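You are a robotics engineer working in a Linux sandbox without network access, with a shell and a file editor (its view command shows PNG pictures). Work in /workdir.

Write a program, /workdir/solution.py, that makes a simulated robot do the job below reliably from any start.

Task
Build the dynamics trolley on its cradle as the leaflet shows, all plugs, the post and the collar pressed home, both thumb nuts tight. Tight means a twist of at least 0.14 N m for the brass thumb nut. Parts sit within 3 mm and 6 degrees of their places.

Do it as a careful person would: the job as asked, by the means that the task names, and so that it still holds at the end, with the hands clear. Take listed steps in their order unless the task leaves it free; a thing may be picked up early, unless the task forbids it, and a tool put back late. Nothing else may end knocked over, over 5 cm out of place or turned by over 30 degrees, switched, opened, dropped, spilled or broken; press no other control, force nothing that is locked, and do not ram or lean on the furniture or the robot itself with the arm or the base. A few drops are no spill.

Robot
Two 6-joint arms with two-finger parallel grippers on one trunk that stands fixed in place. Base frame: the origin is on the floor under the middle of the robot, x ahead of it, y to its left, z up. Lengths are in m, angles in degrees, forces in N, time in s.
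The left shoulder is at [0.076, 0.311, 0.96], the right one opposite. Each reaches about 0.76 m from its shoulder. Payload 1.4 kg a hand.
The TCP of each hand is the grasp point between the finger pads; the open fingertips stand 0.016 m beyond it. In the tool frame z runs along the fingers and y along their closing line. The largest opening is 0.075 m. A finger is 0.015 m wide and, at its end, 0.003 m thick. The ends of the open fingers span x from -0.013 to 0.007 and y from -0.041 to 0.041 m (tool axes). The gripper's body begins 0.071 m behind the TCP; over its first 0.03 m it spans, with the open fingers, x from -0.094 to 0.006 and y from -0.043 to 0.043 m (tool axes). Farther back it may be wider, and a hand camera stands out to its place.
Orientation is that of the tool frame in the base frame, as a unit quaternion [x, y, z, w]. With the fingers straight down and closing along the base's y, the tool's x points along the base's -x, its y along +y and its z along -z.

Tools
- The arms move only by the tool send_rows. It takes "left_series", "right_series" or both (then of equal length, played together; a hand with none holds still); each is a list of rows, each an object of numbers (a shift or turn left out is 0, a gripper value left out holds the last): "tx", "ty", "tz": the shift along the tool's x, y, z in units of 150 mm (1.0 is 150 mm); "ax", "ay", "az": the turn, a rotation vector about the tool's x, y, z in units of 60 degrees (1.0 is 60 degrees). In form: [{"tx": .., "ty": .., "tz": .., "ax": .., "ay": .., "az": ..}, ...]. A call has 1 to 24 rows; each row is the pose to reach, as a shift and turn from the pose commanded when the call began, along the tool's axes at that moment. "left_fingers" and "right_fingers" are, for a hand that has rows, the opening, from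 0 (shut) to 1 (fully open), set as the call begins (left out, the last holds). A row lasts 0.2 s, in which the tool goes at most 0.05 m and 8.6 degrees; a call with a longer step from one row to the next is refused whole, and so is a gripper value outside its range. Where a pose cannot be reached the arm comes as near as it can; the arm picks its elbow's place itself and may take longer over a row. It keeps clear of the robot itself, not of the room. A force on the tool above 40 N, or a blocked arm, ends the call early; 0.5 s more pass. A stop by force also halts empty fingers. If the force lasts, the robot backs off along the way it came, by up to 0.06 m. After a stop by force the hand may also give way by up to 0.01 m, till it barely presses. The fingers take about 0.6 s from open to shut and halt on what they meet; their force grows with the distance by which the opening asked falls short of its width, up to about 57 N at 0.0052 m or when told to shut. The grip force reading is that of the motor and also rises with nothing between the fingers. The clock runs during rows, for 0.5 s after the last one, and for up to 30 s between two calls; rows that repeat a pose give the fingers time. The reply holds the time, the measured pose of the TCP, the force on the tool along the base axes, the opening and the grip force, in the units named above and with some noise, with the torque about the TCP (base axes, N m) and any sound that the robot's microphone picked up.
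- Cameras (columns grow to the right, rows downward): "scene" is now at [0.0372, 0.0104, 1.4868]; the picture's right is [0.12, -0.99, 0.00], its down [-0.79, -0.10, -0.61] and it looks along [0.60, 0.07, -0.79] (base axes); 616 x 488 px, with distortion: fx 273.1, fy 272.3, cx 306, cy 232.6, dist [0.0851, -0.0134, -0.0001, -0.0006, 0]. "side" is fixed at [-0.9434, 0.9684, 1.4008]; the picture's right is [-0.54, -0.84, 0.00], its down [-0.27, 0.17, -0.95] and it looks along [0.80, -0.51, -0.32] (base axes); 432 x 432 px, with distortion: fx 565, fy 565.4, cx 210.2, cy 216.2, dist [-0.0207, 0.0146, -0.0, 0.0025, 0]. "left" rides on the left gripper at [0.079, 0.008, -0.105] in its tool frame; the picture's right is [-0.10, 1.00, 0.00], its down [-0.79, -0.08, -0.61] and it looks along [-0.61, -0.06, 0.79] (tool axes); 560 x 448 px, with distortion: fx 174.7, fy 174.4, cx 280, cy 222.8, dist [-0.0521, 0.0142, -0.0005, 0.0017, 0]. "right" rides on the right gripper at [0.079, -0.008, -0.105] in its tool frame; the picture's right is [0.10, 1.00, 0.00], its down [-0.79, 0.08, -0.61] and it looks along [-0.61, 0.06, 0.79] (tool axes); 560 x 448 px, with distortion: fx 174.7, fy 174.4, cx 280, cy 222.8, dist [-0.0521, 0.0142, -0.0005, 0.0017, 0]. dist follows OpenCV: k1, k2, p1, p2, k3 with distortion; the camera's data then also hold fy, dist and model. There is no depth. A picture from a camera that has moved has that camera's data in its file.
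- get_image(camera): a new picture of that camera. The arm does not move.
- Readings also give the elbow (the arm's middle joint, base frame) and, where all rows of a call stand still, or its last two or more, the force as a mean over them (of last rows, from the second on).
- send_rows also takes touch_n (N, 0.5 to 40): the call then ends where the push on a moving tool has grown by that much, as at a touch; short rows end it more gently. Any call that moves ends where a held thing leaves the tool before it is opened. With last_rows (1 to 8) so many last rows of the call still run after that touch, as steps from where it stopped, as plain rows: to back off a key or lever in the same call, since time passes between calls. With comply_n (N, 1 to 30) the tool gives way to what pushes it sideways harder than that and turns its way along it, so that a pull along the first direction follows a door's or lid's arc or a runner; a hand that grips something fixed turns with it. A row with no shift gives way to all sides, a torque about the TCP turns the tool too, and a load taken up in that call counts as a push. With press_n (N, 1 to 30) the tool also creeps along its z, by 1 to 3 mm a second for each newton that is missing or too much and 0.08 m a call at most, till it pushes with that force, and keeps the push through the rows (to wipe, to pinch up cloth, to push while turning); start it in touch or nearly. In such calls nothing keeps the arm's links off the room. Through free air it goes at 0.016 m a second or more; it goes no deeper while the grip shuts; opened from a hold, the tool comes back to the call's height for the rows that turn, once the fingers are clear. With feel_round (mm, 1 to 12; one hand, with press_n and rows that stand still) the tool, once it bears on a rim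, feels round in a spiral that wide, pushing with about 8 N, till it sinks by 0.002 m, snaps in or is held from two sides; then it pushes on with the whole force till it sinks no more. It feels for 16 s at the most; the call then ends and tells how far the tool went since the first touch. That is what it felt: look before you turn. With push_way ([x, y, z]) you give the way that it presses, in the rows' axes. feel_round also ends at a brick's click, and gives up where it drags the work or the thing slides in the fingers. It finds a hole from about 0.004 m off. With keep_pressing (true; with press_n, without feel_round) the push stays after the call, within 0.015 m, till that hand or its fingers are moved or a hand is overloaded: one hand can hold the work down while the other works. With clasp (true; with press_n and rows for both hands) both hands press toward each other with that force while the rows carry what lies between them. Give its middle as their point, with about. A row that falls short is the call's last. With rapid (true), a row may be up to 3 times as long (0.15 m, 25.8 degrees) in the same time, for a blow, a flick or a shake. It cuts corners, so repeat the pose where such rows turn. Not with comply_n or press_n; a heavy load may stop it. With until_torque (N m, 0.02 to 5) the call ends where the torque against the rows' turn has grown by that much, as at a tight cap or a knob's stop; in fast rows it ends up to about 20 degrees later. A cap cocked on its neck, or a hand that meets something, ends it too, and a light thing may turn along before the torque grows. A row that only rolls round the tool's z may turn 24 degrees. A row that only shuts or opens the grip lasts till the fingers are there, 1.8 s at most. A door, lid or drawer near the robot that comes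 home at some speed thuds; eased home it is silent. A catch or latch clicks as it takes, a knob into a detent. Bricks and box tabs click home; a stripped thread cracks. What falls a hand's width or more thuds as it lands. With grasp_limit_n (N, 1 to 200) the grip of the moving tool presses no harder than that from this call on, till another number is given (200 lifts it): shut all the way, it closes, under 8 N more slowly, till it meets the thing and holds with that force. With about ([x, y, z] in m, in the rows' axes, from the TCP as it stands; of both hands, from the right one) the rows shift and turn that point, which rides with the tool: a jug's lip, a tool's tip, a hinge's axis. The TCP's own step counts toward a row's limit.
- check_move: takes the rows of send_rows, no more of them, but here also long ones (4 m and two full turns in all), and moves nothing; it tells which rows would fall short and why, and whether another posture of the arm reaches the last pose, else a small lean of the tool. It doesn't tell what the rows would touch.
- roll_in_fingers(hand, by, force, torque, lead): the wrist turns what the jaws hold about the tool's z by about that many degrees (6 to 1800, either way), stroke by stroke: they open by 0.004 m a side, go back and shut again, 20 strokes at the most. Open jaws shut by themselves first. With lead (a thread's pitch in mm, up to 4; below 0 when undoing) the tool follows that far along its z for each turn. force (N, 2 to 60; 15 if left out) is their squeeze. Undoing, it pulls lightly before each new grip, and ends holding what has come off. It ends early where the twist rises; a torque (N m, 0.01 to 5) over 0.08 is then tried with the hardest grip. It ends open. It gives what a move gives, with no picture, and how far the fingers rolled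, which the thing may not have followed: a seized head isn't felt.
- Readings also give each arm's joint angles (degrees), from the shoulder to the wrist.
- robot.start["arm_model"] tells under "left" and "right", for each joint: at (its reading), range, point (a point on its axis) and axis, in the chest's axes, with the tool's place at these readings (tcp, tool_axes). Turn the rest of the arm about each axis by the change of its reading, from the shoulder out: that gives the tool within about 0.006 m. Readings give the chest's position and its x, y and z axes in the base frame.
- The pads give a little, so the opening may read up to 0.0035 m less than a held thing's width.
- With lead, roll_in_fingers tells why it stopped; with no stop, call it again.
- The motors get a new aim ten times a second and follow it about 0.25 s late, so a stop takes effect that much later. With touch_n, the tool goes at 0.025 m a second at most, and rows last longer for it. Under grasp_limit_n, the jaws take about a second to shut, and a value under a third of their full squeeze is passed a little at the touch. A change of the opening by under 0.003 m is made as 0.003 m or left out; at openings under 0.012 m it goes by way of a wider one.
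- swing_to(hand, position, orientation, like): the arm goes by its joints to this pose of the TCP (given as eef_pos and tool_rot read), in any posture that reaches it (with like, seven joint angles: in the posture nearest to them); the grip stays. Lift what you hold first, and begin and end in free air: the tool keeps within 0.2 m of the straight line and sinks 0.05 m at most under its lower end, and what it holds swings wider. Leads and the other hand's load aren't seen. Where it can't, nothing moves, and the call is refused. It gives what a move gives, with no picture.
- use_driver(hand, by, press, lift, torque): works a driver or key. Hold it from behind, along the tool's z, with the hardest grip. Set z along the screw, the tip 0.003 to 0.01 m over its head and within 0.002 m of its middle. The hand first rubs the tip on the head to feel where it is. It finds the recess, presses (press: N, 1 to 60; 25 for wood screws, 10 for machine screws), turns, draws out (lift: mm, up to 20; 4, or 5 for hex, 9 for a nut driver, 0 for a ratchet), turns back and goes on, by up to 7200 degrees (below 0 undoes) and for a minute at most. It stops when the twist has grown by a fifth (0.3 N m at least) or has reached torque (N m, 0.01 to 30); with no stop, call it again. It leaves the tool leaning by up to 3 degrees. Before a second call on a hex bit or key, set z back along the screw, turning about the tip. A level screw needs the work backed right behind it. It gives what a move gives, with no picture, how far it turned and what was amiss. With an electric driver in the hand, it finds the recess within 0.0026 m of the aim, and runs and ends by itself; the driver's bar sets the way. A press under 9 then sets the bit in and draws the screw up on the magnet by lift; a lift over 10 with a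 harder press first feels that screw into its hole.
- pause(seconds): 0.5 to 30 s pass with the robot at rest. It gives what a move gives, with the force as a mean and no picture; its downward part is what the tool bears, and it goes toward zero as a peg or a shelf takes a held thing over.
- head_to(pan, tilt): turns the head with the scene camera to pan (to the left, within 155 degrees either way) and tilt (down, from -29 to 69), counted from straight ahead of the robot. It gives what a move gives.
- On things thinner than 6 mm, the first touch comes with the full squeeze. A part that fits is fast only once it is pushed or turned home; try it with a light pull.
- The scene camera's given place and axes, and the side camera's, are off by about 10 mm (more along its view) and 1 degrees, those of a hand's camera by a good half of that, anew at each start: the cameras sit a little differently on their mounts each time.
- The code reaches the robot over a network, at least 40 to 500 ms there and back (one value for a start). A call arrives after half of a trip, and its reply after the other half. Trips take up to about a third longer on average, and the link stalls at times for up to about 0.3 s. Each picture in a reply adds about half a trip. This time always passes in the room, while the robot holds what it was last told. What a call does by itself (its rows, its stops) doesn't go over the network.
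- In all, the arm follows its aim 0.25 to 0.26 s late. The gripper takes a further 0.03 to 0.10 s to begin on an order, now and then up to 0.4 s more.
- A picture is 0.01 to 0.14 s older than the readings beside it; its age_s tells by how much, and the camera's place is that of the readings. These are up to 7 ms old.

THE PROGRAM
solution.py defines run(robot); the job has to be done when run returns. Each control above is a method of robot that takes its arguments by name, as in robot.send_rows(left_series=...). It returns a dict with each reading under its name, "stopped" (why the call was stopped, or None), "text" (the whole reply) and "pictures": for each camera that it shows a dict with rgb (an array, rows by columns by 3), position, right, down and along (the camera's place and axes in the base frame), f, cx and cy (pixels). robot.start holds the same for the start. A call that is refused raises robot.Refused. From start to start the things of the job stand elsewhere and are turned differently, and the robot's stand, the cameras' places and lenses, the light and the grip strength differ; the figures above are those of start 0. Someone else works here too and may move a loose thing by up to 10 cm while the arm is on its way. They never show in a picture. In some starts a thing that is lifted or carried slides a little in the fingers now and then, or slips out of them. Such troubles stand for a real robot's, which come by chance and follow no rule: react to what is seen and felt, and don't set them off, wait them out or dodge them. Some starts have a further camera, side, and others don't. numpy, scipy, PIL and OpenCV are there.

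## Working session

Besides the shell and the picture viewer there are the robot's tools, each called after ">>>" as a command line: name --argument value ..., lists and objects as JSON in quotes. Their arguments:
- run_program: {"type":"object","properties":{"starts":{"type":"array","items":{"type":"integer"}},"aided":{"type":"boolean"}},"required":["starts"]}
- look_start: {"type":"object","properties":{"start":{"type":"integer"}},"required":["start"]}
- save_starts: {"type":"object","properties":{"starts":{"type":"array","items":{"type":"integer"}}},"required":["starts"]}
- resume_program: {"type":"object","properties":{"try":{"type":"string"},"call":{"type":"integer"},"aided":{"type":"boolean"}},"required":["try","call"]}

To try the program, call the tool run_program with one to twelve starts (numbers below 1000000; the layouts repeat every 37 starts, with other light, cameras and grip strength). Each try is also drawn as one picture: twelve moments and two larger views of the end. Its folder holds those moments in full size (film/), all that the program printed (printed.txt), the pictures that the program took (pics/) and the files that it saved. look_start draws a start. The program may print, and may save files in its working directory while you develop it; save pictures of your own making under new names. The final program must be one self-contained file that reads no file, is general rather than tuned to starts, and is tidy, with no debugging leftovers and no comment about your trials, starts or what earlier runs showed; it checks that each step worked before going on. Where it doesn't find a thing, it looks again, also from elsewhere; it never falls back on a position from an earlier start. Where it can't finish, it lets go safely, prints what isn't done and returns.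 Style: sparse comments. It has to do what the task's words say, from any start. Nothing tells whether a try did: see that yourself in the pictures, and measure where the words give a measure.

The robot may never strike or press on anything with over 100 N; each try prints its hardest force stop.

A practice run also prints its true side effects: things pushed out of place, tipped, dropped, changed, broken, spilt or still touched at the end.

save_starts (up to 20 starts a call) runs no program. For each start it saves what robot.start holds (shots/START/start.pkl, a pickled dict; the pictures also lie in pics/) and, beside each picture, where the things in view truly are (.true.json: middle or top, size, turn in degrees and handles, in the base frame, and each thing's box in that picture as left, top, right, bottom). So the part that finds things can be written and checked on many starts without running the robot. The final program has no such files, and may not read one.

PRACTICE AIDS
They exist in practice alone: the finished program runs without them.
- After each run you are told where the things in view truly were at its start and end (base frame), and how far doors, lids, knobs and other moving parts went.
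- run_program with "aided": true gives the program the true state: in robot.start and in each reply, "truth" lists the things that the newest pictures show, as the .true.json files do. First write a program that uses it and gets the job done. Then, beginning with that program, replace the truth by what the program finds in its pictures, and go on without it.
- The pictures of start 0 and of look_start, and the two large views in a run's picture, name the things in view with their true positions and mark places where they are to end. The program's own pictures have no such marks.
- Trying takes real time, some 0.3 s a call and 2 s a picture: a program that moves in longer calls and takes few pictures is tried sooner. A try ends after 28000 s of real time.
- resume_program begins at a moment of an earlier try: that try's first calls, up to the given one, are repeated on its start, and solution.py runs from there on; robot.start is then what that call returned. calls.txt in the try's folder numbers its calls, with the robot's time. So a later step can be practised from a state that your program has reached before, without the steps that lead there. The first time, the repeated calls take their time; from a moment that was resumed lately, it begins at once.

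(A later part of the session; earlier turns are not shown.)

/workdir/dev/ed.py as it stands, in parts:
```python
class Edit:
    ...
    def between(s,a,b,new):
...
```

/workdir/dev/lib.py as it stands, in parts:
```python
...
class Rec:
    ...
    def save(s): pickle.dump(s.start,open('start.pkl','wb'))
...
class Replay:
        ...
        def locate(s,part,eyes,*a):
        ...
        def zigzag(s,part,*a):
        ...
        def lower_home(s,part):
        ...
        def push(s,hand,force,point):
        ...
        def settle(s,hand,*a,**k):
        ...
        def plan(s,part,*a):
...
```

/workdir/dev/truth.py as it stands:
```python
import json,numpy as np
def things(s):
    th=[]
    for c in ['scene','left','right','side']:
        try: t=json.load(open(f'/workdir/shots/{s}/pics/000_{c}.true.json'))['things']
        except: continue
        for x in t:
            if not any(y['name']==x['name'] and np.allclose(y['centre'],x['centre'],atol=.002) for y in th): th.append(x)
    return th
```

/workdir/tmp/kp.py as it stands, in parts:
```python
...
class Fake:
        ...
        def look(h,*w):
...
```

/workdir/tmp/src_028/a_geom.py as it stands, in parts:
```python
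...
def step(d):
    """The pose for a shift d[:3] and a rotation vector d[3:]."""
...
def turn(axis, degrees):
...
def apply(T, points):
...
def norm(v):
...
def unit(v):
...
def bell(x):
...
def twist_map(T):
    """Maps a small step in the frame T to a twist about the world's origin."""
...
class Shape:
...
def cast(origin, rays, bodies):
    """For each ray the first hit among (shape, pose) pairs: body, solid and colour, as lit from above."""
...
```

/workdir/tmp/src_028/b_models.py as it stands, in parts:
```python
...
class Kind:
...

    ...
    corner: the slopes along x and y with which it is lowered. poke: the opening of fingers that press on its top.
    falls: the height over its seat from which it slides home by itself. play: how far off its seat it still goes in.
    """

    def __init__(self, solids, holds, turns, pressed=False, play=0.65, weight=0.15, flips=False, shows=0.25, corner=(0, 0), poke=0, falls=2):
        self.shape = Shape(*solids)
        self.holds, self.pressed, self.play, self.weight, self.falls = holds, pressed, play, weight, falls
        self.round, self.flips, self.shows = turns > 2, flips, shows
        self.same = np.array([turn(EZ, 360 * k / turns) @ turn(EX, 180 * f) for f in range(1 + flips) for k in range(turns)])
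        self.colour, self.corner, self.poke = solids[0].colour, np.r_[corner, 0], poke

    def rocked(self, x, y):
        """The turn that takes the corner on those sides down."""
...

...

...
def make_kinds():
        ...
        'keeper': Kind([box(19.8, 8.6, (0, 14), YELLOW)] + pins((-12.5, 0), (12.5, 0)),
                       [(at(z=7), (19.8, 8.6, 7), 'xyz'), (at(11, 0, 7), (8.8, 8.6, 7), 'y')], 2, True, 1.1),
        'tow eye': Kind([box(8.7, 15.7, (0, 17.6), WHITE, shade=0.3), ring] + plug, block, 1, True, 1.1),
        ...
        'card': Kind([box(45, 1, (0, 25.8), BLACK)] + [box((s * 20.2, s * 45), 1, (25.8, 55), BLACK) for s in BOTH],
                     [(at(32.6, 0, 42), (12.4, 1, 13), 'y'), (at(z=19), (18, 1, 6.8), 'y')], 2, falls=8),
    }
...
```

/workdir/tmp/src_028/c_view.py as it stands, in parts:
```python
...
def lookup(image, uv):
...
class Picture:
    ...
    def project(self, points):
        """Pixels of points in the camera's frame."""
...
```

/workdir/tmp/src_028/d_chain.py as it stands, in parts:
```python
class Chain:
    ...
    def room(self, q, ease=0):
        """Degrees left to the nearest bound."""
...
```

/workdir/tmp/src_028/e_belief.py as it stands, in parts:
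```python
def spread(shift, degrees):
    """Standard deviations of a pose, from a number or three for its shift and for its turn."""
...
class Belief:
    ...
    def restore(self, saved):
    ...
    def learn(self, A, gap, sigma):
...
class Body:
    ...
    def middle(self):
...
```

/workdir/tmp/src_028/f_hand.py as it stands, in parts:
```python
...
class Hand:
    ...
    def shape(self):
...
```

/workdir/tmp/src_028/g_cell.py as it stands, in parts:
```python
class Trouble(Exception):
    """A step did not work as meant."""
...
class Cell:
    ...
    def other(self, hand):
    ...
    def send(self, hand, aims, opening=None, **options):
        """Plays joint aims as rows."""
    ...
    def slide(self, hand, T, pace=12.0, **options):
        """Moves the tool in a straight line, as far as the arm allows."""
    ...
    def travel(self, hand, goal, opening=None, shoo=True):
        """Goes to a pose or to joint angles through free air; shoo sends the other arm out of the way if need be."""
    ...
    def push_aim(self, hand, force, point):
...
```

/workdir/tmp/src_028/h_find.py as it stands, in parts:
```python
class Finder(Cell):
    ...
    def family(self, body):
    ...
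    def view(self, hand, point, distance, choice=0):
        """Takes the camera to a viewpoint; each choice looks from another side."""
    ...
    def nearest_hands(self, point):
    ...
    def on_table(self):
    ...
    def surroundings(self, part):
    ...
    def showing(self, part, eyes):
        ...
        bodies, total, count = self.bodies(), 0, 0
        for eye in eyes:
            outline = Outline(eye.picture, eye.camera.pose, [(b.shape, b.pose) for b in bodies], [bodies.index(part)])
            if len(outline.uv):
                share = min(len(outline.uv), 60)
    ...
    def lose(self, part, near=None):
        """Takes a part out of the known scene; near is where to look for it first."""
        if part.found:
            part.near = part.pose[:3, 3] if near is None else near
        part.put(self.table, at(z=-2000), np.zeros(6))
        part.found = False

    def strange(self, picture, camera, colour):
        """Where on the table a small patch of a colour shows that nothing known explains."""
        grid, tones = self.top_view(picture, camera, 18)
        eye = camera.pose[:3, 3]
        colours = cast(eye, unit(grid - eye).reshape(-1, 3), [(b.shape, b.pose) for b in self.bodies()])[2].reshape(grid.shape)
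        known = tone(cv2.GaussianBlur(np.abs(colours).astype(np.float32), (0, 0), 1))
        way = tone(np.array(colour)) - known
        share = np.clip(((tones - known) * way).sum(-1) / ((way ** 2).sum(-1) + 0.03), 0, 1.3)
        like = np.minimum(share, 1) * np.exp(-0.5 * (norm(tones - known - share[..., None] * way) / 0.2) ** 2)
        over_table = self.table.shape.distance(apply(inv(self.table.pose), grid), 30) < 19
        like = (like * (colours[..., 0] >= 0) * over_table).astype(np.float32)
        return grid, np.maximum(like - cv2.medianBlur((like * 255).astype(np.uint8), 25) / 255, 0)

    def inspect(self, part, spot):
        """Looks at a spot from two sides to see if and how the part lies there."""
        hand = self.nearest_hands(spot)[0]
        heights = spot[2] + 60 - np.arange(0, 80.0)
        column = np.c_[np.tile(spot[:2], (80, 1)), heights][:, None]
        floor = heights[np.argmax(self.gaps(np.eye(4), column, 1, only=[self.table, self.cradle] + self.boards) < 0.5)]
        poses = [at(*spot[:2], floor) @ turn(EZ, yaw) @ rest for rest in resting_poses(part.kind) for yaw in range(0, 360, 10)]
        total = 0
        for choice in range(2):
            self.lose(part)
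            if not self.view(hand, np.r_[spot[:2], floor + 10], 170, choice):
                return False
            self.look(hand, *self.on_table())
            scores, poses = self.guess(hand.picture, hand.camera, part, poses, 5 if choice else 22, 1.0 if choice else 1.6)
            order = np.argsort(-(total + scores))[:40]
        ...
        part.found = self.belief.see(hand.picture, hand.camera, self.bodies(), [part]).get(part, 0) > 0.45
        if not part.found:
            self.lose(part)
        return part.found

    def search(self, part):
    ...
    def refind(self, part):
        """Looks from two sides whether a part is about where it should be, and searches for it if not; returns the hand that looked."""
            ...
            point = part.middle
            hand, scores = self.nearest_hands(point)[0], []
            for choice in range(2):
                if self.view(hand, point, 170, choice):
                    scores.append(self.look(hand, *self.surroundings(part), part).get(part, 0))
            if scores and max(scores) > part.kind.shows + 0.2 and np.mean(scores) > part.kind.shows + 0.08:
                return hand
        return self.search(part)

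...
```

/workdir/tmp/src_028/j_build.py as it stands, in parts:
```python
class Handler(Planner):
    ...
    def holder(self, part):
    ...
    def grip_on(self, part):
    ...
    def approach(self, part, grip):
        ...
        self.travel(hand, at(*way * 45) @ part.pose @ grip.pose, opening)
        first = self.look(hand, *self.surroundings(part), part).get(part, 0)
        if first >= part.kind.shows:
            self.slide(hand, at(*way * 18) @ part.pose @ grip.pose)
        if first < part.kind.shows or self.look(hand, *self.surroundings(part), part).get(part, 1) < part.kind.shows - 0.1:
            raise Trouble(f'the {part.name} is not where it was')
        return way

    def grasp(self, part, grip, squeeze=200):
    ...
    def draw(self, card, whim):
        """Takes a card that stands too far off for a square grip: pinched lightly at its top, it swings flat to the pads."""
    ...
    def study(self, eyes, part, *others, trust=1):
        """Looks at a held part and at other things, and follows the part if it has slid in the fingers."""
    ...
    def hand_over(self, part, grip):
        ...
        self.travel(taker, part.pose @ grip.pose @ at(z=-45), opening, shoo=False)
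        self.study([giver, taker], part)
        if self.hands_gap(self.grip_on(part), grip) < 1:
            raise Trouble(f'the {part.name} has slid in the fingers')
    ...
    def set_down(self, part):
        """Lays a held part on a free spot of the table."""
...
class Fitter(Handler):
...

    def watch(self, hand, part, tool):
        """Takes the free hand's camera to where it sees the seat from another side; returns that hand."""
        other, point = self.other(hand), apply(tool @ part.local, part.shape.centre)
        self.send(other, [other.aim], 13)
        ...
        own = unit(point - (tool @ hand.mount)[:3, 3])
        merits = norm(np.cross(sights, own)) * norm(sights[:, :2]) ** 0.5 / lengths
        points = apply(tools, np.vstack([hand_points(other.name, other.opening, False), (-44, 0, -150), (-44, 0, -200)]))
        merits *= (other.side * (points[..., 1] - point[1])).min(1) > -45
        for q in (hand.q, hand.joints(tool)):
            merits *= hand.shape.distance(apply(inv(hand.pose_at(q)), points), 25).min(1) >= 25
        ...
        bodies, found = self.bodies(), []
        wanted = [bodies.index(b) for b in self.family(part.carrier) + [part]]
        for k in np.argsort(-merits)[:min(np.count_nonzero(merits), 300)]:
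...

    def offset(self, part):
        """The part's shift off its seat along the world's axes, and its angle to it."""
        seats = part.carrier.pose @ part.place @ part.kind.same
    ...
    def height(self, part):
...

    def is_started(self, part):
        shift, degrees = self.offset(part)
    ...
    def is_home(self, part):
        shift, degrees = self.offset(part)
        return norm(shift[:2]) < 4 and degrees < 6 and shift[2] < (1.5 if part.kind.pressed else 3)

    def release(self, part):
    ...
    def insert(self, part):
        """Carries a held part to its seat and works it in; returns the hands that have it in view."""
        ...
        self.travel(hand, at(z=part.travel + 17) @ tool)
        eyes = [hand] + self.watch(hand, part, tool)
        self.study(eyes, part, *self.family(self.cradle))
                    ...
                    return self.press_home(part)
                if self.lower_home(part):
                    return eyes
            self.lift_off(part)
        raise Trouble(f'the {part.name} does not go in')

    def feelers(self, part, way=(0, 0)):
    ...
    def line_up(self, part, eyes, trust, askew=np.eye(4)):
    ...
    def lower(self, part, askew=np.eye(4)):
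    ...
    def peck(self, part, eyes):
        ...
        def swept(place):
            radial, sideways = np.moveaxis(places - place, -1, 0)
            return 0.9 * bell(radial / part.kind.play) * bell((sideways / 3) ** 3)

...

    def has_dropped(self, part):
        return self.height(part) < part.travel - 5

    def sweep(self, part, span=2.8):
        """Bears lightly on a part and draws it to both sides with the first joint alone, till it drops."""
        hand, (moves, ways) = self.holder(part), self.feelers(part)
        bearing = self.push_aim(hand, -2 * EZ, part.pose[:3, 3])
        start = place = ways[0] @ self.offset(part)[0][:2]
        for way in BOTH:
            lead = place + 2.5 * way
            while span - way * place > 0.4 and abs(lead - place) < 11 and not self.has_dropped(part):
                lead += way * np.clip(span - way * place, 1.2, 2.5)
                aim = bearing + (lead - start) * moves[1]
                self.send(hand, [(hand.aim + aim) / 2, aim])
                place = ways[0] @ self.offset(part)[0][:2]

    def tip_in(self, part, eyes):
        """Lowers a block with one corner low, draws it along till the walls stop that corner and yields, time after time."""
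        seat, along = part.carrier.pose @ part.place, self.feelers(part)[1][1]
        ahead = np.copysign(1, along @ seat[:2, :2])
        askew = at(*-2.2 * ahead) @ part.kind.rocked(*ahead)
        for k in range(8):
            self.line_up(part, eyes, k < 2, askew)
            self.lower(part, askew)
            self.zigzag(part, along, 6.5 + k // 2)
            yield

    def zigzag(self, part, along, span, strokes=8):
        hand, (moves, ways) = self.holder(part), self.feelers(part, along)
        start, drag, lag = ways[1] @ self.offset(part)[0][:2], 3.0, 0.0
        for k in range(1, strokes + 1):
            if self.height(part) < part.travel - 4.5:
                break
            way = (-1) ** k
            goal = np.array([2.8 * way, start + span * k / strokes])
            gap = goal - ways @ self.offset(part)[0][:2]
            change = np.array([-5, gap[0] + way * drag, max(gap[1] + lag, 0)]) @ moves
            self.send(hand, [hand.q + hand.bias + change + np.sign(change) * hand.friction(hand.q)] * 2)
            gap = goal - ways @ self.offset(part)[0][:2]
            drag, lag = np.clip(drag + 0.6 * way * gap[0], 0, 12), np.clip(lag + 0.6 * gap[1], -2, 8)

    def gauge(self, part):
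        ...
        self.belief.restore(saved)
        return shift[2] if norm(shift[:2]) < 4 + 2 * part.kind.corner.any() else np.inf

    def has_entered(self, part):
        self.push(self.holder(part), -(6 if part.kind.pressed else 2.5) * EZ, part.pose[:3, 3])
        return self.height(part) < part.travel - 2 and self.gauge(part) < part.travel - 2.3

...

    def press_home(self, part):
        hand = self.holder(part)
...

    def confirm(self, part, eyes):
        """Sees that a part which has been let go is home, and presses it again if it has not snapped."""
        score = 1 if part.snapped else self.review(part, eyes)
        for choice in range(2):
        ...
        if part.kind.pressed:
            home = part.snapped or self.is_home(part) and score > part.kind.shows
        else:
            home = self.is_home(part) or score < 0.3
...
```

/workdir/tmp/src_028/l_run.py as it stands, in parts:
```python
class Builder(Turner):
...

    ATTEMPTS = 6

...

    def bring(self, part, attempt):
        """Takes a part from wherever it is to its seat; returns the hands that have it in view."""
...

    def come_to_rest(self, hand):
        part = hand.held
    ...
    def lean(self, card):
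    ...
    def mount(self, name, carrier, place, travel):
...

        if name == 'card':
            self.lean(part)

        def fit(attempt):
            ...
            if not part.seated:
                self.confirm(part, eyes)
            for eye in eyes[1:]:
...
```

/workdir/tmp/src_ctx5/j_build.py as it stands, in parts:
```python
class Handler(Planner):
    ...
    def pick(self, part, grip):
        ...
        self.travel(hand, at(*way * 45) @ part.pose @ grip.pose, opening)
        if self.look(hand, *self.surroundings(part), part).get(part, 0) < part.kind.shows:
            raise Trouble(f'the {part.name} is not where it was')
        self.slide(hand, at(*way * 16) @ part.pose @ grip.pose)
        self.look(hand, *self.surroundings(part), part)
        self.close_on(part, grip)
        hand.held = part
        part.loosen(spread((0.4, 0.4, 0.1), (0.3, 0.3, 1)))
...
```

```bash
cd /workdir; cat dev/lib.py dev/go.py dev/ed.py; cat tmp/kp2.py
```

```text
import sys,os,pickle,time,glob,traceback,json
sys.path.insert(0,'/workdir/dev')
for _f in sorted(glob.glob(os.environ.get('SRC','/workdir/src')+'/*.py')): exec(compile(open(_f).read(),_f,'exec'))
np.set_printoptions(precision=2,suppress=True,linewidth=170)
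from show import grid,lab
from truth import things
def overlay(pic,cam,bodies,wanted,scale=3,box=None,flip=True):
    im=cv2.resize(np.clip(pic.rgb[...,::-1],0,255).astype(np.uint8),None,fx=scale,fy=scale,interpolation=cv2.INTER_CUBIC)
    o=Outline(pic,cam,[(b.shape,b.pose) for b in bodies],[bodies.index(b) for b in wanted],3)
    if len(o.uv):
        for (u,v),m in zip((o.uv+.5)*scale-.5,o.match()): cv2.circle(im,(int(u*16),int(v*16)),13,(0,255,0) if m>.3 else (255,0,255),-1,cv2.LINE_AA,4)
    if box: im=im[box[1]*scale:box[3]*scale,box[0]*scale:box[2]*scale]
    return cv2.rotate(im,cv2.ROTATE_180) if flip else im
class Rec:
    """Records all calls."""
    def __init__(s,robot,n=0): s.robot=robot; s.start=robot.start; s.Refused=robot.Refused; s.log=[]; s.n=n; s.t=0; s.truth=s.last_truth=None
    def __getattr__(s,name):
        if name.startswith('__'): raise AttributeError(name)
        def f(**k):
            r=getattr(s.robot,name)(**k); s.n+=1; s.t=r.get('time_s',s.t)
            with open('calls.pkl','ab') as fh: pickle.dump((s.n,name,k,{a:b for a,b in r.items() if a!='pictures'}),fh)
            if r.get('pictures'):
                os.makedirs('raw',exist_ok=True); pickle.dump(r,open(f'raw/{s.n:04d}.pkl','wb'))
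            if 'truth' in r: s.last_truth=r['truth']
            if 'truth' in r and name=='get_image': s.truth=r['truth']
            return r
        return f
    def save(s): pickle.dump(s.start,open('start.pkl','wb'))
def calls(d):
    out={}
    with open(d+'/calls.pkl','rb') as f, contextlib.suppress(EOFError):
        while 1: n,*r=pickle.load(f); out[n]=r
    return out
class Replay:
    Refused=RuntimeError
    def __init__(s,run): s.start,s.log=pickle.load(open(glob.glob(f'/workdir/runs/{run}/log.pkl')[0],'rb')); s.i=0; s.n=0; s.t=0; s.truth=s.last_truth=None
    def __getattr__(s,name):
        if name.startswith('__'): raise AttributeError(name)
        def f(**k):
            n,nm,kk,r=s.log[s.i]; assert nm==name,(n,nm,name); s.i+=1; s.n=n; s.t=r.get('time_s',s.t)
            if 'truth' in r: s.last_truth=r['truth']
            if 'truth' in r and name=='get_image': s.truth=r['truth']
            return r
        return f
def dump(c,name):
    r=c.robot; c.robot=None
    try:
        class P(pickle.Pickler):
            def persistent_id(s,o):
                for k,v in c.kinds.items():
                    if o is v: return ('kind',k)
                    if o is v.shape: return ('shape',k)
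                if o is c.kinds: return ('kinds',0)
        for h in c.hands: h.picture._tones={}
        P(open(name,'wb')).dump(c)
    finally: c.robot=r
def load(name,robot=None):
    kinds=make_kinds()
    class U(pickle.Unpickler):
        def persistent_load(s,p): return kinds if p[0]=='kinds' else kinds[p[1]] if p[0]=='kind' else kinds[p[1]].shape
    c=U(open(name,'rb')).load(); c.robot=robot; return c
def fmt(v,n=1): return '['+' '.join(f'{x:.{n}f}' for x in np.ravel(v))+']'
def six(d): return fmt(d[:3])+fmt(np.degrees(d[3:]))
NAMES={'wheel set':'wheel set','ballast block':'ballast','trolley deck':'deck','brass mass':'brass mass','red mass':'red mass','timing card':'card','axle keeper':'keeper','brass thumb nut':'nut','mass post':'post','grip collar':'collar','card clip':'clip','red buffer':'buffer','tow hitch':'tow eye'}
def talkative(base):
    class Dev(base):
        def say(s,*a): print(f'#{s.robot.n} {s.robot.t:.0f}s',*a,flush=True)
        def call(s,control,**k):
            r=super().call(control,**k)
            extra=[l for l in r['text'].split('\n') if l.strip() and not l.startswith(('time_s','left_','right_','chest','head')) and 'joints allow' not in l]
            if extra: s.say('   TEXT',' | '.join(extra)[:400],fmt(max((h.force for h in s.hands),key=norm)))
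            return r
        def look(s,hand,*wanted):
            sc=super().look(hand,*wanted); s.compare()
            if wanted:
                p=s.current if s.current in wanted else None; first=wanted[0]
                if p or not (s.current and s.holder(s.current)): s.say(f'  look {hand.name[0]}',first.name,f'{sc.get(first,9):.2f}',*([p.name,f'{sc.get(p,9):.2f}'] if p else []))
                s.picture(hand,p or s.current or first,wanted)
            return sc
        def true(s,part,ref=None):
            ts=[t for t in s.robot.last_truth or [] if NAMES.get(t['name'])==part.name]
            if not ts: return 'T?'
            t=min(ts,key=lambda t:norm(np.array(t['centre'])*1000-part.middle))
            return 'T'+fmt(np.array(t['centre'])*1000-(part.middle if ref is None else ref))+f"/{t['tilt']}"
        def state(s,part):
            o=s.offset(part); h=s.holder(part)
            return fmt(o[0])+f'{o[1]:.0f} '+s.true(part,apply(part.carrier.pose@part.place,part.shape.centre))+(' F'+fmt(h.force,0) if h else '')
        def locate(s,part,eyes,*a):
            before=part.local.copy(); t=time.time(); r=super().locate(part,eyes,*a)
            s.say('  locate',''.join(e.name[0] for e in eyes),f'{r:.2f}','moved',six(unstep(inv(before)@part.local)),s.true(part),f'{time.time()-t:.0f}s' if time.time()-t>4 else '')
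            for e in eyes: s.picture(e,part,list(dict.fromkeys(s.family(s.cradle)+[part])),e.pn)
            return r
        def take_picture(s,hand):
            r=super().take_picture(hand)
            if hand: hand.pn=s.robot.n
            return r
        def sink(s,part,h):
            if h<part.travel: s.say('  ready',s.state(part))
            super().sink(part,h); s.say('  sunk',s.state(part))
        def has_entered(s,part):
            r=super().has_entered(part); s.say('ENTER',part.name,r,s.state(part),'lean',round(np.degrees(np.arccos(np.clip(-s.holder(part).pose[2,2],-1,1))))); return r
        def sweep(s,part,*a):
            n=s.robot.n; super().sweep(part,*a)
            if s.robot.n>n: s.say('  swept',s.robot.n-n,s.state(part))
        def zigzag(s,part,*a):
            n=s.robot.n; super().zigzag(part,*a); s.say('  zigzag',s.robot.n-n,s.state(part))
        def gauge(s,part):
            r=super().gauge(part); s.say('  gauge',f'{r:.1f}',s.state(part)); return r
        def lower_home(s,part):
            r=super().lower_home(part); s.say('HOME',part.name,r,s.state(part)); return r
        def push(s,hand,force,point):
            super().push(hand,force,point)
            if norm(force)>8: s.say('  press',fmt(force,0),s.state(s.current),fmt(hand.force,0))
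        def press_home(s,part):
            r=super().press_home(part); s.say('HOME',part.name,part.snapped,s.state(part)); return r
        def review(s,part,eyes):
            r=super().review(part,eyes); s.say('REVIEW',part.name,f'{r:.2f}',s.state(part)); return r
        def poke(s,part,*a):
            s.say('POKE',part.name); return super().poke(part,*a)
        def follow(s,hand,path,*a,**k):
            try: super().follow(hand,path,*a,**k)
            except Trouble: s.say('FOLLOW',fmt(np.degrees(path[-1])),fmt(np.degrees(hand.q-path[-1]))); raise
        def persist(s,what,action):
            def act(attempt):
                try: return action(attempt)
                except Exception as e:
                    s.say('TROUBLE',type(e).__name__,e,'<'.join(f.name+str(f.lineno) for f in traceback.extract_tb(e.__traceback__)[::-1] if 'lib.py' not in f.filename)); raise
            return super().persist(what,act)
        def compare(s):
            told=s.__dict__.setdefault('_told',{})
            for t in s.robot.truth or []:
                ps=[p for p in s.parts if p.name==NAMES.get(t['name'])]
                if ps and all(p.found for p in ps) and s.robot.n>14:
                    d=min((np.array(t['centre'])*1000-apply(p.pose,p.shape.centre) for p in ps),key=norm)
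                    if norm(d)>9 and norm(told.get(t['name'],0)-d)>6: s.say('  TRUTH',t['name'],fmt(d,0),t['centre'],t['yaw'],t['tilt']); told[t['name']]=d
        def settle(s,hand,*a,**k):
            n=s.robot.n; r=super().settle(hand,*a,**k)
            if r>1: s.say(f'  settle {r:.2f} in',s.robot.n-n)
            return r
        def picture(s,hand,p,wanted,n=None):
            n=n or s.robot.n
            os.makedirs('ov',exist_ok=True)
            uv=hand.picture.project(apply(inv(hand.camera.pose),apply(p.pose,p.shape.centre)))
            u,v=np.clip(uv,(90,70),hand.picture.size-(90,70)).astype(int)
            try: cv2.imwrite(f'ov/{n:04d}.jpg',lab(overlay(hand.picture,hand.camera.pose,s.bodies(),list(wanted),3,(u-90,v-70,u+90,v+70)),f'{n} {hand.name[0]} {p.name}'))
            except Exception as e: print(e)
        def twists(s,*a):
            out=[]
            try:
                for t in super().twists(*a): out.append(t); yield t
            finally: s.say('  twists',fmt(out,2),a[1].turned,f'{a[0].opening:.1f}')
        def strokes(s,*a):
            h,g=super().strokes(*a); s.say('STROKES',h.name,len(g),round(np.degrees(np.arccos(np.clip(-g[0,2,2],-1,1))))); return h,g
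        def close_on(s,part,grip,*a):
            try: super().close_on(part,grip,*a)
            finally: s.say('  closed',f'{grip.hand.opening:.1f}/{grip.width:.1f}',six(unstep(inv(part.pose@grip.pose)@grip.hand.pose)))
        def plan(s,part,*a):
            t=time.time(); r=super().plan(part,*a); s.focus=part
            lean=lambda T:round(np.degrees(np.arccos(np.clip(-T[2,2],-1,1))))
            s.say('PLAN',part.name,f'{r[0]:.1f}',[(g.hand.name[0],round(float(g.width)),lean(part.pose@g.pose)) for g in r[1] or []],f'{time.time()-t:.0f}s'); return r
        def inspect(s,part,spot):
            r=super().inspect(part,spot); s.say('inspect',part.name,fmt(spot),r,six(unstep(part.pose))); return r
    Dev.__qualname__=Dev.__name__='Dev'; globals()['Dev']=Dev
    return Dev
def sheet(run,ns,cols=3):
    d=glob.glob(f'/workdir/runs/{run}*')[0]
    fs=[f for f in sorted(glob.glob(d+'/ov/*.jpg')) if int(f[-8:-4]) in ns]
    grid([cv2.imread(f) for f in fs],cols)
import contextlib
TOP=globals().get('Builder') or Turner
def refresh(c):
    c.cradle.shape=cradle_shape(); c.chassis.shape=chassis_shape(); c.table.shape,c.room.shape=room_shapes(*c.cradle.pose[:2,3])
    for b,(extras,_) in zip(c.boards,BOARDS): b.shape=Shape(BOARD,*extras)
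@contextlib.contextmanager
def quiet():
    with open('log.txt','w') as f, contextlib.redirect_stdout(f): yield
    print(''.join(open('log.txt').readlines()[-1:])[:200])
def zoom(run,ns,cols=3,crop=(120,90,420,330),s=1):
    d=glob.glob(f'/workdir/runs/{run}*')[0]; ims=[]
    for n in ns:
        im=cv2.imread(f'{d}/ov/{n:04d}.jpg')[crop[1]:crop[3],crop[0]:crop[2]]; ims.append(lab(cv2.resize(im,None,fx=s,fy=s,interpolation=cv2.INTER_AREA if s<1 else cv2.INTER_CUBIC),n))
    grid(ims,cols)
"""python3 dev/go.py FIRST LAST [RUN CALL]: writes a dev solution.py"""
import sys,glob
a,b=sys.argv[1:3]
if len(sys.argv)>3:
    d=glob.glob(f'/workdir/runs/{sys.argv[3]}*')[0]
    init=f"r=Rec(robot,{sys.argv[4]}); c=load('{d}/s{sys.argv[4]}.pkl',r); refresh(c)"; first='pass'
else: init='r=Rec(robot); c=Dev(r)'; first="c.persist('survey',lambda a:c.survey()); c.say('surveyed'); dump(c,f's{r.n}.pkl')"
open('/workdir/solution.py','w').write(f'''import sys; sys.path.insert(0,'/workdir/dev')
from lib import *
Dev=talkative(TOP)
def run(robot):
    {init}
    with quiet():
        try:
            {first}
            for k in range({a},{b}):
                c.mount(*STEPS[k]); c.say('DONE',k,STEPS[k][0]); dump(c,f's{{r.n}}.pkl')
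            c.park()
        except Exception: traceback.print_exc(file=sys.stdout); dump(c,f'x{{r.n}}.pkl')
    r.save()
''')
class Edit:
    def __init__(s,f): s.f='/workdir/'+(f if '/' in f else [x for x in ('src/'+y for y in __import__('os').listdir('/workdir/src')) if x.startswith('src/'+f+'_')][0]); s.s=open(s.f).read()
    def __call__(s,a,b):
        assert a in s.s,a
        s.s=s.s.replace(a,b); open(s.f,'w').write(s.s); return s
    def between(s,a,b,new):
        i=s.s.index(a); j=s.s.index(b,i) if b else len(s.s); s.s=s.s[:i]+new+s.s[j:]; open(s.f,'w').write(s.s); return s
import sys; sys.path.insert(0,'/workdir/dev')
from lib import *
K=make_kinds()['keeper']; SH={'board':Shape(BOARD),'cradle':cradle_shape()}
FLIP=at(z=7)@turn(EX,180)@at(z=-7)
def ev(pic,cam,pose,scene):
    pts=apply(pose,np.array([(x,0,z) for x in (-12.5,12.5) for z in np.arange(-7.5,-1.5,1.0)]))
    eye=cam[:3,3]; sight=unit(pts-eye)
    body,solid,_=cast(eye,sight,[(K.shape,pose)]+scene)
    vis=(body==0)&(solid>0)
    line=pts[:,None]+unit(np.cross(sight,pose[:3,2]))[:,None]*np.arange(-5,5.1)[:,None]
    t=lookup(pic.tones(0.5),pic.project(apply(inv(cam),line)))[...,0]
    c=np.abs(t-np.linspace(t[:,0],t[:,-1],11,axis=1))[:,2:-2].max(1)
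    return c[vis]
ims=[]
for name,n,pose,views,fix in pickle.load(open('/workdir/tmp/kp.pkl','rb')):
    scene=[(SH[a],T) for a,T in fix]; s=''
    for P in (pose,pose@FLIP):
        cs=[ev(p,c,P,scene) for p,c in views]
        s+=' | '+' '.join(f'{len(c):2d}:{np.median(c) if len(c) else 0:.2f}' for c in cs)
        s+=f' gap {min(sh.distance(apply(inv(T)@P,np.array([(x,0,-9) for x in (-12.5,12.5)])),9).min() for sh,T in scene):.0f}'
    print(name[-10:],n,s)
    for p,c in views[:2]:
        u,v=p.project(apply(inv(c),apply(pose,(0,0,7)))).astype(int); ims.append(lab(cv2.resize(np.clip(p.rgb[v-30:v+30,u-30:u+30,::-1],0,255).astype(np.uint8),None,fx=3,fy=3,interpolation=cv2.INTER_CUBIC),f'{name[-2:]} {n}'))
grid(ims,8)
```

```bash
cd /workdir; grep -n "learn(" src/*.py; grep -h "HOME collar\|HOME post" runs/028_*/log.txt | cut -c1-100 | head -30; cat dev/mock.py; cat tmp/cdm.py tmp/all.py
```

```text
src/e_belief.py:41:    def learn(self, A, gap, sigma):
#1022 1734s HOME post True [-1.4 0.3 0.6]4 T[-2.1 0.8 1.4]/2 F[-2 -2 -1]
#1284 2248s HOME collar True [-0.4 0.3 0.9]0 T[-1.5 -1.7 1.8]/0 F[-1 -2 -1]
#882 1875s HOME post True [-0.9 0.9 -0.0]0 T[-1.6 0.6 0.5]/1 F[-1 -0 0]
#1237 2365s HOME post True [-0.2 0.9 0.7]1 T[-2.9 -0.1 1.0]/1 F[-4 -3 -2]
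#1416 2747s HOME collar True [-1.0 1.0 1.6]2 T[-2.4 0.8 1.7]/1 F[0 1 1]
#1894 3349s HOME post True [1.0 -1.7 -2.1]1 T[-3.3 3.9 1.3]/1 F[-0 1 0]
#2561 4468s HOME collar True [0.4 -2.8 0.9]2 T[-1.2 4.8 2.3]/3 F[-6 -3 -4]
#1753 2725s HOME post True [0.1 -2.6 -2.0]2 T[-1.7 -6.0 0.2]/1 F[-2 -1 -2]
#2618 3959s HOME collar True [-0.1 2.9 1.6]2 T[-4.9 -4.0 1.2]/3 F[2 -1 0]
#1181 1900s HOME post True [0.1 0.4 -0.9]0 T[-0.8 0.4 1.1]/1 F[-3 -2 0]
#1445 2354s HOME collar True [1.0 -2.9 1.6]0 T[-0.5 -2.0 1.5]/2 F[-1 -1 0]
#1288 2256s HOME post True [-0.6 0.6 0.7]2 T[-2.4 -3.4 -0.8]/0 F[-0 -0 -1]
#2046 3433s HOME collar True [-0.2 4.1 0.6]2 T[-3.1 -2.1 1.8]/2 F[2 1 1]
#987 1659s HOME post True [1.1 -0.3 -0.8]1 T[0.5 -1.0 1.1]/1 F[2 2 0]
#1215 2104s HOME collar True [0.8 -0.9 1.6]1 T[-0.9 0.1 1.6]/1 F[6 4 2]
#1133 1813s HOME post True [-0.3 2.5 0.6]0 T[-3.7 0.8 0.6]/1 F[-6 -4 -2]
#1477 2400s HOME collar True [-3.1 0.3 1.1]2 T[-5.7 -0.4 1.5]/1 F[-0 1 -1]
import sys; sys.path.insert(0,'/workdir/tmp')
from pl import *
def mock(c,verbose=False):
    W={}
    def follow(hand,path,**k):
        hand.q=hand.aim=path[-1]; c.rows=getattr(c,'rows',0)+len(path)
        if k.get('opening') is not None: hand.opening=k['opening']
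    def send(hand,aims,opening=None,**k):
        if opening is not None: hand.opening=opening or W[hand]
    co,w=c.close_on,c.watch
    def close_on(p,g,*a): W[g.hand]=g.width; co(p,g,*a)
    def watch(hand,part,*a):
        t=time.time(); r=w(hand,part,*a); s=[part.pose[:3,3]-h.camera.pose[:3,3] for h in [hand]+r]
        c.seen=(f'{norm(s[1]):.0f}mm{np.degrees(np.arccos(unit(s[0])@unit(s[1]))):.0f}d' if r else 'NOEYE')+(f'({time.time()-t:.0f}s)' if time.time()-t>4 else ''); return r
    c.follow,c.send,c.close_on,c.watch=follow,send,close_on,watch
    c.look=lambda h,*w:{b:1 for b in w}; c.swing=lambda *a:None; c.settle=lambda *a,**k:0; c.push=lambda *a,**k:None; c.study=lambda *a,**k:None; c.review=lambda *a:1; c.has_entered=lambda p:True; c.sweep=c.zigzag=lambda *a:None; c.gauge=lambda p:0
    return c
import sys; sys.path.insert(0,'/workdir/dev')
from mock import *
for s in map(int,sys.argv[1:]):
    c=mock(world(s,0,Builder)); t=time.time(); pl=c.plan; c.ds=[]
    for k in range(16): seat_it(assign(c,k))
    p=assign(c,16); c.current=p
    def plan(part,*a):
        r=pl(part,*a); c.ds.append(desc(c,part,part.carrier.pose@part.place,r[1])); return r
    c.plan=plan
    gr=c.grasp
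    def grasp(part,g,*a): c.ds.append(f'grasp w{g.width:.1f} pitch{np.degrees(np.arcsin(abs(g.pose[2,1]))):.0f}'); gr(part,g,*a)
    c.grasp=grasp
    sh=c.shut
    def shut(h,part,w,sq): h.opening=w; h.width=w
    c.shut=shut
    try:
        c.lean(p); c.ds.append(f'lean{np.degrees(rotvec(p.place)[0]):.1f}'); c.bring(p,0); res='ok '+c.seen
    except Trouble as e: res=f'!!{e}@'+'<'.join(f.name+str(f.lineno) for f in traceback.extract_tb(e.__traceback__)[1:5])
    print(s,c.cradle.pose[:2,3].round(-1).astype(int),c.ds,res,round(time.time()-t),flush=True)
import sys; sys.path.insert(0,'/workdir/dev')
from mock import *
for s in map(int,sys.argv[2:]):
    c=mock(world(s,int(sys.argv[1]),Builder)); out=[]; t=time.time(); pl=c.plan
    def plan(part,*a):
        r=pl(part,*a); c.d=desc(c,part,part.carrier.pose@part.place,r[1]); return r
    c.plan=plan
    for k in range(17):
        c.seen=''; p=assign(c,k); name=p.name; p.turned=0
        try:
            c.current=p; e=c.bring(p,0)
            if p.kind.pressed: p.local=at(z=3)@p.place; c.poke(p,0)
            seat_it(p); [c.travel(x,x.home) for x in e[1:]]; out.append(f'{name[:4]}:{c.d} {c.seen}')
            if name=='nut':
                h,g=c.strokes(p,p.carrier.pose@c.nut_place(p,np.inf)); out[-1]+=f' {h.name[0]}{len(g)}@{np.degrees(np.arccos(-g[0,2,2])):.0f}'
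                c.approach(p,Grip(h,g[0],25)); c.slide(h,p.pose@g[0]); c.follow(h,c.arc(h,p,g,15)); c.let_go(h); p.local=c.nut_place(p,np.inf)
        except Trouble as e:
            out.append(f'{name[:4]}:{c.d} !!{e}@'+'<'.join(f.name+str(f.lineno) for f in traceback.extract_tb(e.__traceback__)[2:4]))
            seat_it(p)
            for h in c.hands: h.held=None; h.q=h.home
    print(s,c.cradle.pose[:2,3].round(-1).astype(int),' | '.join(out),round(time.time()-t),flush=True)
```

```bash
cd /workdir; cat > tmp/e30.py <<'EOF'
from ed import Edit
b=Edit('b')
b('''    falls: the height over its seat from which it slides home by itself. play: how far off its seat it still goes in.
    """

    def __init__(self, solids, holds, turns, pressed=False, play=0.65, weight=0.15, flips=False, shows=0.25, corner=(0, 0), poke=0, falls=2):
        self.shape = Shape(*solids)
        self.holds, self.pressed, self.play, self.weight, self.falls = holds, pressed, play, weight, falls
        self.round, self.flips, self.shows = turns > 2, flips, shows
''','''    falls: the height over its seat from which it slides home by itself. play: how far off its seat it still goes in.
    """

    def __init__(self, solids, holds, turns, pressed=False, play=0.6, weight=0.15, flips=False, shows=0.25,
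                 corner=(0, 0), poke=0, falls=2, thin=False):
        self.shape = Shape(*solids)
        self.holds, self.pressed, self.play, self.weight, self.falls = holds, pressed, play, weight, falls
        self.round, self.flips, self.shows, self.thin = turns > 2, flips, shows, thin
''')
b('True, 1.1)','True, 0.75)')
b("2, falls=8),","2, falls=8, thin=True),")

h=Edit('h')
h('''        total = 0
        for choice in range(2):
            self.lose(part)
            if not self.view(hand, np.r_[spot[:2], floor + 10], 170, choice):
                return False
            self.look(hand, *self.on_table())
''','''        total, views = 0, []
        for choice in range(2):
            self.lose(part)
            if not self.view(hand, np.r_[spot[:2], floor + 10], 170, choice):
                return False
            self.look(hand, *self.on_table())
            views.append((hand.picture, hand.camera.pose))
''')
h('''        if not part.found:
            self.lose(part)
        return part.found
''','''        if part.found:
            self.mind_pins(part, views)
        else:
            self.lose(part)
        return part.found

    def mind_pins(self, part, views):
        """A plug that lies on its side looks the same both ways round but for its shiny pins, which show as faint streaks."""
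        if part.name not in ('keeper', 'tow eye', 'buffer') or abs(part.pose[2, 2]) > 0.3:
            return
        shafts = (part.shape.centres[-4::2, None] + np.arange(-4, 2)[:, None] * EZ).reshape(-1, 3)

        def evidence(local):
            pose, total = part.parent.pose @ local, 0
            points, scene = apply(pose, shafts), [(part.shape, pose)] + [(b.shape, b.pose) for b in self.things if b is not part]
            for picture, camera in views:
                sights = unit(points - camera[:3, 3])
                body, solid, _ = cast(camera[:3, 3], sights, scene)
                lines = points[:, None] + unit(np.cross(sights, pose[:3, 2]))[:, None] * np.arange(-5, 6)[:, None]
                tones = lookup(picture.tones(0.5), picture.project(apply(inv(camera), lines)))[..., 0]
                streaks = np.abs(tones - np.linspace(tones[:, 0], tones[:, -1], 11, axis=1))[:, 2:-2].max(1)
                total += (np.minimum(streaks, 0.35) - 0.11) @ ((body == 0) & (solid >= len(part.shape.solids) - 4))
            return total

        turned = part.local @ at(z=2 * part.shape.centres[0, 2]) @ turn(EX, 180)
        if evidence(turned) > evidence(part.local):
            part.put(part.parent, turned, spread((1, 1, 0.6), (1.5, 1.5, 2)))
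''')
h('''            hand, scores = self.nearest_hands(point)[0], []
            for choice in range(2):
                if self.view(hand, point, 170, choice):
                    scores.append(self.look(hand, *self.surroundings(part), part).get(part, 0))
            if scores and max(scores) > part.kind.shows + 0.2 and np.mean(scores) > part.kind.shows + 0.08:
                return hand
''','''            hand, scores, views = self.nearest_hands(point)[0], [], []
            for choice in range(2):
                if self.view(hand, point, 170, choice):
                    scores.append(self.look(hand, *self.surroundings(part), part).get(part, 0))
                    views.append((hand.picture, hand.camera.pose))
            if scores and max(scores) > part.kind.shows + 0.2 and np.mean(scores) > part.kind.shows + 0.08:
                self.mind_pins(part, views)
                return hand
''')

j=Edit('j')
j('''        first = self.look(hand, *self.surroundings(part), part).get(part, 0)
        if first >= part.kind.shows:
            self.slide(hand, at(*way * 18) @ part.pose @ grip.pose)
        if first < part.kind.shows or self.look(hand, *self.surroundings(part), part).get(part, 1) < part.kind.shows - 0.1:
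            raise Trouble(f'the {part.name} is not where it was')
        return way
''','''        if self.look(hand, *self.surroundings(part), part).get(part, 0) < part.kind.shows:
            raise Trouble(f'the {part.name} is not where it was')
        self.slide(hand, at(*way * 18) @ part.pose @ grip.pose)
        self.look(hand, *self.surroundings(part), part)
        return way
''')
j('''        for eye in eyes:
            self.look(eye, *others)
        guesses''','''        for eye in eyes:
            self.look(eye, *(body for body in others if body is not eye))
        guesses''')
j('''        self.study([giver, taker], part)
        if self.hands_gap''','''        self.study([giver, taker], part, *self.on_table(), *self.hands)
        if self.hands_gap''')
j('''        self.study([giver, taker], part)
        self.close_on''','''        self.study([giver, taker], part, *self.on_table(), *self.hands)
        self.close_on''')
j('''    def watch(self, hand, part, tool):
        """Takes the free hand's camera to where it sees the seat from another side; returns that hand."""
''','''    def watch(self, hand, part, tool, around):
        """Takes the free hand's camera to where it sees a part, held with that tool pose, from another side; returns that hand."""
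''')
j('''norm(sights[:, :2]) ** 0.5 / lengths
''','''norm(sights[:, :2]) ** 0.5 / lengths
        if part.kind.thin:
            merits *= (sights @ tool[:3, 1]) ** 2
''')
j("for b in self.family(part.carrier) + [part]]","for b in around + [part]]")
j("self.watch(hand, part, tool)","self.watch(hand, part, tool, self.family(part.carrier))")
j('''    def offset(self, part):
''','''    def examine(self, card):
        """Shows the card's face to the other hand's camera, since it may have swung between the pads."""
        hand = self.holder(card)
        spot = at(max(self.cradle.pose[0, 3] - 150, 330), 40 * hand.side, 950)
        tools = np.array([spot @ turn(EY, 180 - pitch) for pitch in range(0, 61, 15)])
        tool = tools[hand.room(tools).argmax()]
        self.travel(hand, tool)
        eyes = [hand] + self.watch(hand, card, tool, [hand])
        for eye in eyes:
            self.look(eye, *self.on_table(), self.other(eye))
        before, fits = self.belief.save(), []
        for swing in range(-75, 76, 15):
            self.belief.restore(before)
            guess = at(z=10) @ turn(EY, swing) @ at(z=-10) @ card.local, spread((3, 0.1, 3), (0.2, 7, 0.2))
            fits.append((self.locate(card, eyes, [guess], hand.pose) - 0.001 * abs(swing), self.belief.save()))
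        self.belief.restore(max(fits, key=lambda fit: fit[0])[1])
        self.study(eyes, card)

    def offset(self, part):
''')
j('''    def is_started(self, part):''','''    def lengthwise(self, part):
        return abs(self.offset(part)[0] @ part.carrier.pose[:3, 0])

    def is_started(self, part):''')
j('''        return norm(shift[:2]) < 4 and degrees < 6 and shift[2] < (1.5 if part.kind.pressed else 3)
''','''        if part.kind.thin and self.lengthwise(part) > 2.3:
            return False
        return norm(shift[:2]) < 4 and degrees < 6 and shift[2] < (1.5 if part.kind.pressed else 3)
''')
j('''                if self.lower_home(part):
                    return eyes
''','''                if self.lower_home(part):
                    if part.kind.thin:
                        self.centre(part, eyes)
                    return eyes
''')
j("return 0.9 * bell(radial","return 0.8 * bell(radial")
j.between('''    def has_dropped(self, part):''','''    def zigzag(''','''    def has_dropped(self, part):
        return self.height(part) < part.travel - (5 if part.kind.pressed else 3.5)

    def sweep(self, part, span=5.5):
        """Bears lightly on a part and draws it to both sides with the first joint alone, till it drops or is held."""
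        hand, (moves, ways) = self.holder(part), self.feelers(part)
        bearing = self.push_aim(hand, -0.8 * EZ, part.pose[:3, 3])

        def draw_to(lead):
            aim = bearing + (lead - start) * moves[1]
            self.send(hand, [(hand.aim + aim) / 2, aim])
            return ways[0] @ self.offset(part)[0][:2]

        start = place = ways[0] @ self.offset(part)[0][:2]
        last = 0
        for way in BOTH:
            lead = place + 2.5 * way
            while span - way * place > 0.4 and abs(lead - place) < 14 and not self.has_dropped(part):
                lead += way * np.clip(span - way * place, 1.2, 2.5)
                place, last = draw_to(lead), way
        if last:
            draw_to(place - 6 * last)

    def square_up(self, block):
        """Takes in that a block lies flat against the pads."""
        side = block.local[:3, np.abs(block.local[1, :3]).argmax()]
        tilt = np.cross(side * np.sign(side[1]), EY)
        A = twist_map(block.local) @ self.belief.between(block, block.parent)
        self.belief.learn(A[3::2], tilt[::2], np.radians([0.15, 0.15]))

    def tip_in(self, part, eyes):
        """Lowers a block with one corner low, draws it along till the walls stop that corner and yields, time after time."""
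        seat, along = part.carrier.pose @ part.place, self.feelers(part)[1][1]
        ahead = np.copysign(1, along @ seat[:2, :2])
        for k, yaw in enumerate((0, 1.2, -1.2, 0, 2.4, -2.4, 3.6, -3.6)):
            askew = at(*-2.2 * ahead) @ turn(EZ, yaw) @ part.kind.rocked(*ahead)
            self.line_up(part, eyes, k < 2, askew)
            self.square_up(part)
            self.lower(part, askew)
            self.zigzag(part, along, 6.5 + k // 3)
            yield

''')
j('''        return shift[2] if norm(shift[:2]) < 4 + 2 * part.kind.corner.any() else np.inf

    def has_entered(self, part):
        self.push(self.holder(part), -(6 if part.kind.pressed else 2.5) * EZ, part.pose[:3, 3])
''','''        aside = shift @ part.carrier.pose[:3, part.kind.thin:2]
        return shift[2] if norm(aside) < 4 + 2 * part.kind.corner.any() else np.inf

    def has_entered(self, part):
        if part.kind.pressed or self.height(part) > part.travel - 4.5:
            self.push(self.holder(part), -(6 if part.kind.pressed else 2.5) * EZ, part.pose[:3, 3])
''')
j('''    def press_home(self, part):''','''    def centre(self, card, eyes):
        """Shifts the card along its slot till it stands in the middle."""
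        hand = self.holder(card)
        for _ in range(5):
            self.study(eyes, card, *self.family(self.cradle))
            if self.lengthwise(card) < 1.2:
                break
            tool = at(z=3) @ card.carrier.pose @ card.place @ inv(card.local)
            self.slide(hand, tool, 4, free=False)
            self.settle(hand, tool, (tool @ card.local)[:3, 3], spread((0.6, 0.6, 2), 2), 3)

    def press_home(self, part):''')
j('''    def confirm(self, part, eyes):
        """Sees that a part which has been let go is home, and presses it again if it has not snapped."""
''','''    def confirm(self, part, eyes, by_sight):
        """Sees that a part which has been let go is home, and presses it again if it has not snapped.

        With by_sight, a push fit counts as home without a snap if it looks so."""
''')
j('''            home = part.snapped or self.is_home(part) and score > part.kind.shows
''','''            home = part.snapped or by_sight and self.is_home(part) and score > part.kind.shows
        elif part.kind.thin:
            home = self.is_home(part) and score > 0.3
''')

l=Edit('l')
l('ATTEMPTS = 6','ATTEMPTS = 9')
l.between('''    def bring(self, part, attempt):''','''    def come_to_rest''','''    def pick_up(self, part, whim):
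        """Takes a part in hand; returns the grips that bring it to its seat, if they are settled."""
        _, grips = self.plan(part, None, whim)
        if part.kind.thin and (grips is None or grips[0].hand.room(part.pose @ grips[0].pose) < 2):
            self.draw(part, whim)
            return None
        if grips is None:
            raise Trouble(f'no grip brings the {part.name} to its place')
        self.grasp(part, grips[0])
        return grips

    def pass_card(self, card, whim):
        """Passes the card from hand to hand till it can be set in, with a good look before each step."""
        for _ in range(5):
            self.examine(card)
            _, grips = self.plan(card, self.grip_on(card), whim)
            if grips is None:
                break
            if len(grips) > 1:
                self.hand_over(card, grips[1])
            if len(grips) < 3:
                return
        raise Trouble('no grip brings the card to its place')

    def bring(self, part, attempt):
        """Takes a part from wherever it is to its seat; returns the hands that have it in view."""
        whim, grips = 0.5 * min(attempt, 3), None
        if self.holder(part) and not part.kind.thin:
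            if attempt % 3 != 2:
                _, grips = self.plan(part, self.grip_on(part), whim)
            if grips is None:
                self.set_down(part)
        if part.snapped:
            return []
        if not self.holder(part):
            if attempt or not part.found:
                eye = self.refind(part)
                if self.is_home(part) or part.kind.pressed and self.is_started(part):
                    return [eye]
            grips = self.pick_up(part, whim)
        if part.kind.thin and (grips is None or len(grips) > 1):
            self.pass_card(part, whim)
        else:
            for grip in grips[1:]:
                self.hand_over(part, grip)
        eyes = self.insert(part)
        self.release(part)
        return eyes

''')
l("self.confirm(part, eyes)","self.confirm(part, eyes, attempt > 2)")
l('''        if name == 'card':
            self.lean(part)
''','''        if part.kind.thin:
            self.lean(part)
''')
EOF
PYTHONPATH=dev python3 tmp/e30.py && cat tmp/pl.py | head -50
```

```text
import sys; sys.path.insert(0,'/workdir/dev')
from lib import *
LAY=pickle.load(open('/workdir/tmp/layouts.pkl','rb'))
st=pickle.load(open('/workdir/shots/0/start.pkl','rb'))
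KINDS=make_kinds()
def world(s,flip=0,cls=None):
    class R: start=st
    c=(cls or Planner)(R()); L=LAY[s]
    C=L['C'].copy()
    if s in (8,12,13,14,15,21,25,34,36): C[:2,3]=min(3,round(((L['L'][0,3]+L['R'][0,3])/2+45-438)/50))*50+438, round((L['R'][1,3]+312)/50)*50
    for b,T in zip([c.cradle]+c.boards,(C,L['L'],L['R'])): b.local=at(z=-TABLE)@T
    for p in c.parts: p.kind=KINDS[p.name]
    c.table.shape,c.room.shape=room_shapes(*c.cradle.pose[:2,3])
    ks=[p for p in c.parts if p.name=='keeper']
    for k in L['keepers']:
        if k['centre'][2]<.755:
            p=ks.pop(); p.parent=c.table; p.local=at(k['centre'][0]*1000,k['centre'][1]*1000,8.6)@turn(EZ,k['yaw']+180*flip)@turn(EX,90)@at(z=-2)
    for h in c.hands: h.q=h.home
    return c
def desc(c,part,seat,chain):
    if chain is None: return 'NONE'
    lean=lambda T:round(np.degrees(np.arccos(np.clip(-T[2,2],-1,1))))
    g=chain[-1]; S=Stand(c,g.hand,part,seat,g.pose[None],np.array([g.width]),part.travel+10,1); T=S.best(0)[1]
    return f"{lean(part.pose@chain[0].pose)}"+''.join(f"{g.hand.name[0].upper()}{'xyz'[np.abs(g.pose[:3,1]).argmax()] if not part.kind.round else ''}" for g in chain)+f"{lean(T)}"
def assign(c,k):
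    name,carrier,place,travel=STEPS[k]
    part=[p for p in c.parts if p.name==name and not p.seated][0]
    part.carrier,part.place,part.travel=[b for b in c.things if b.name==carrier][0],place,travel
    return part
def seat_it(p): p.parent,p.local,p.seated=p.carrier,p.place,True
if __name__=='__main__':
  only=list(map(int,sys.argv[2].split(','))) if sys.argv[2]!='all' else range(17)
  for s in map(int,sys.argv[3:]):
    c=world(s,int(sys.argv[1])); out=[]; t=time.time()
    for k in range(17):
        part=assign(c,k)
        if k in only:
            t1=time.time(); cost,chain=c.plan(part); out.append(f"{part.name[:4]}{'_' if part.parent is c.table else ''}:{desc(c,part,part.carrier.pose@part.place,chain)}/{cost:.0f}"+(f'({time.time()-t1:.0f}s)' if time.time()-t1>8 else ''))
        seat_it(part)
    print(s,c.cradle.pose[:2,3].round(-1).astype(int),' '.join(out),round(time.time()-t),flush=True)
```

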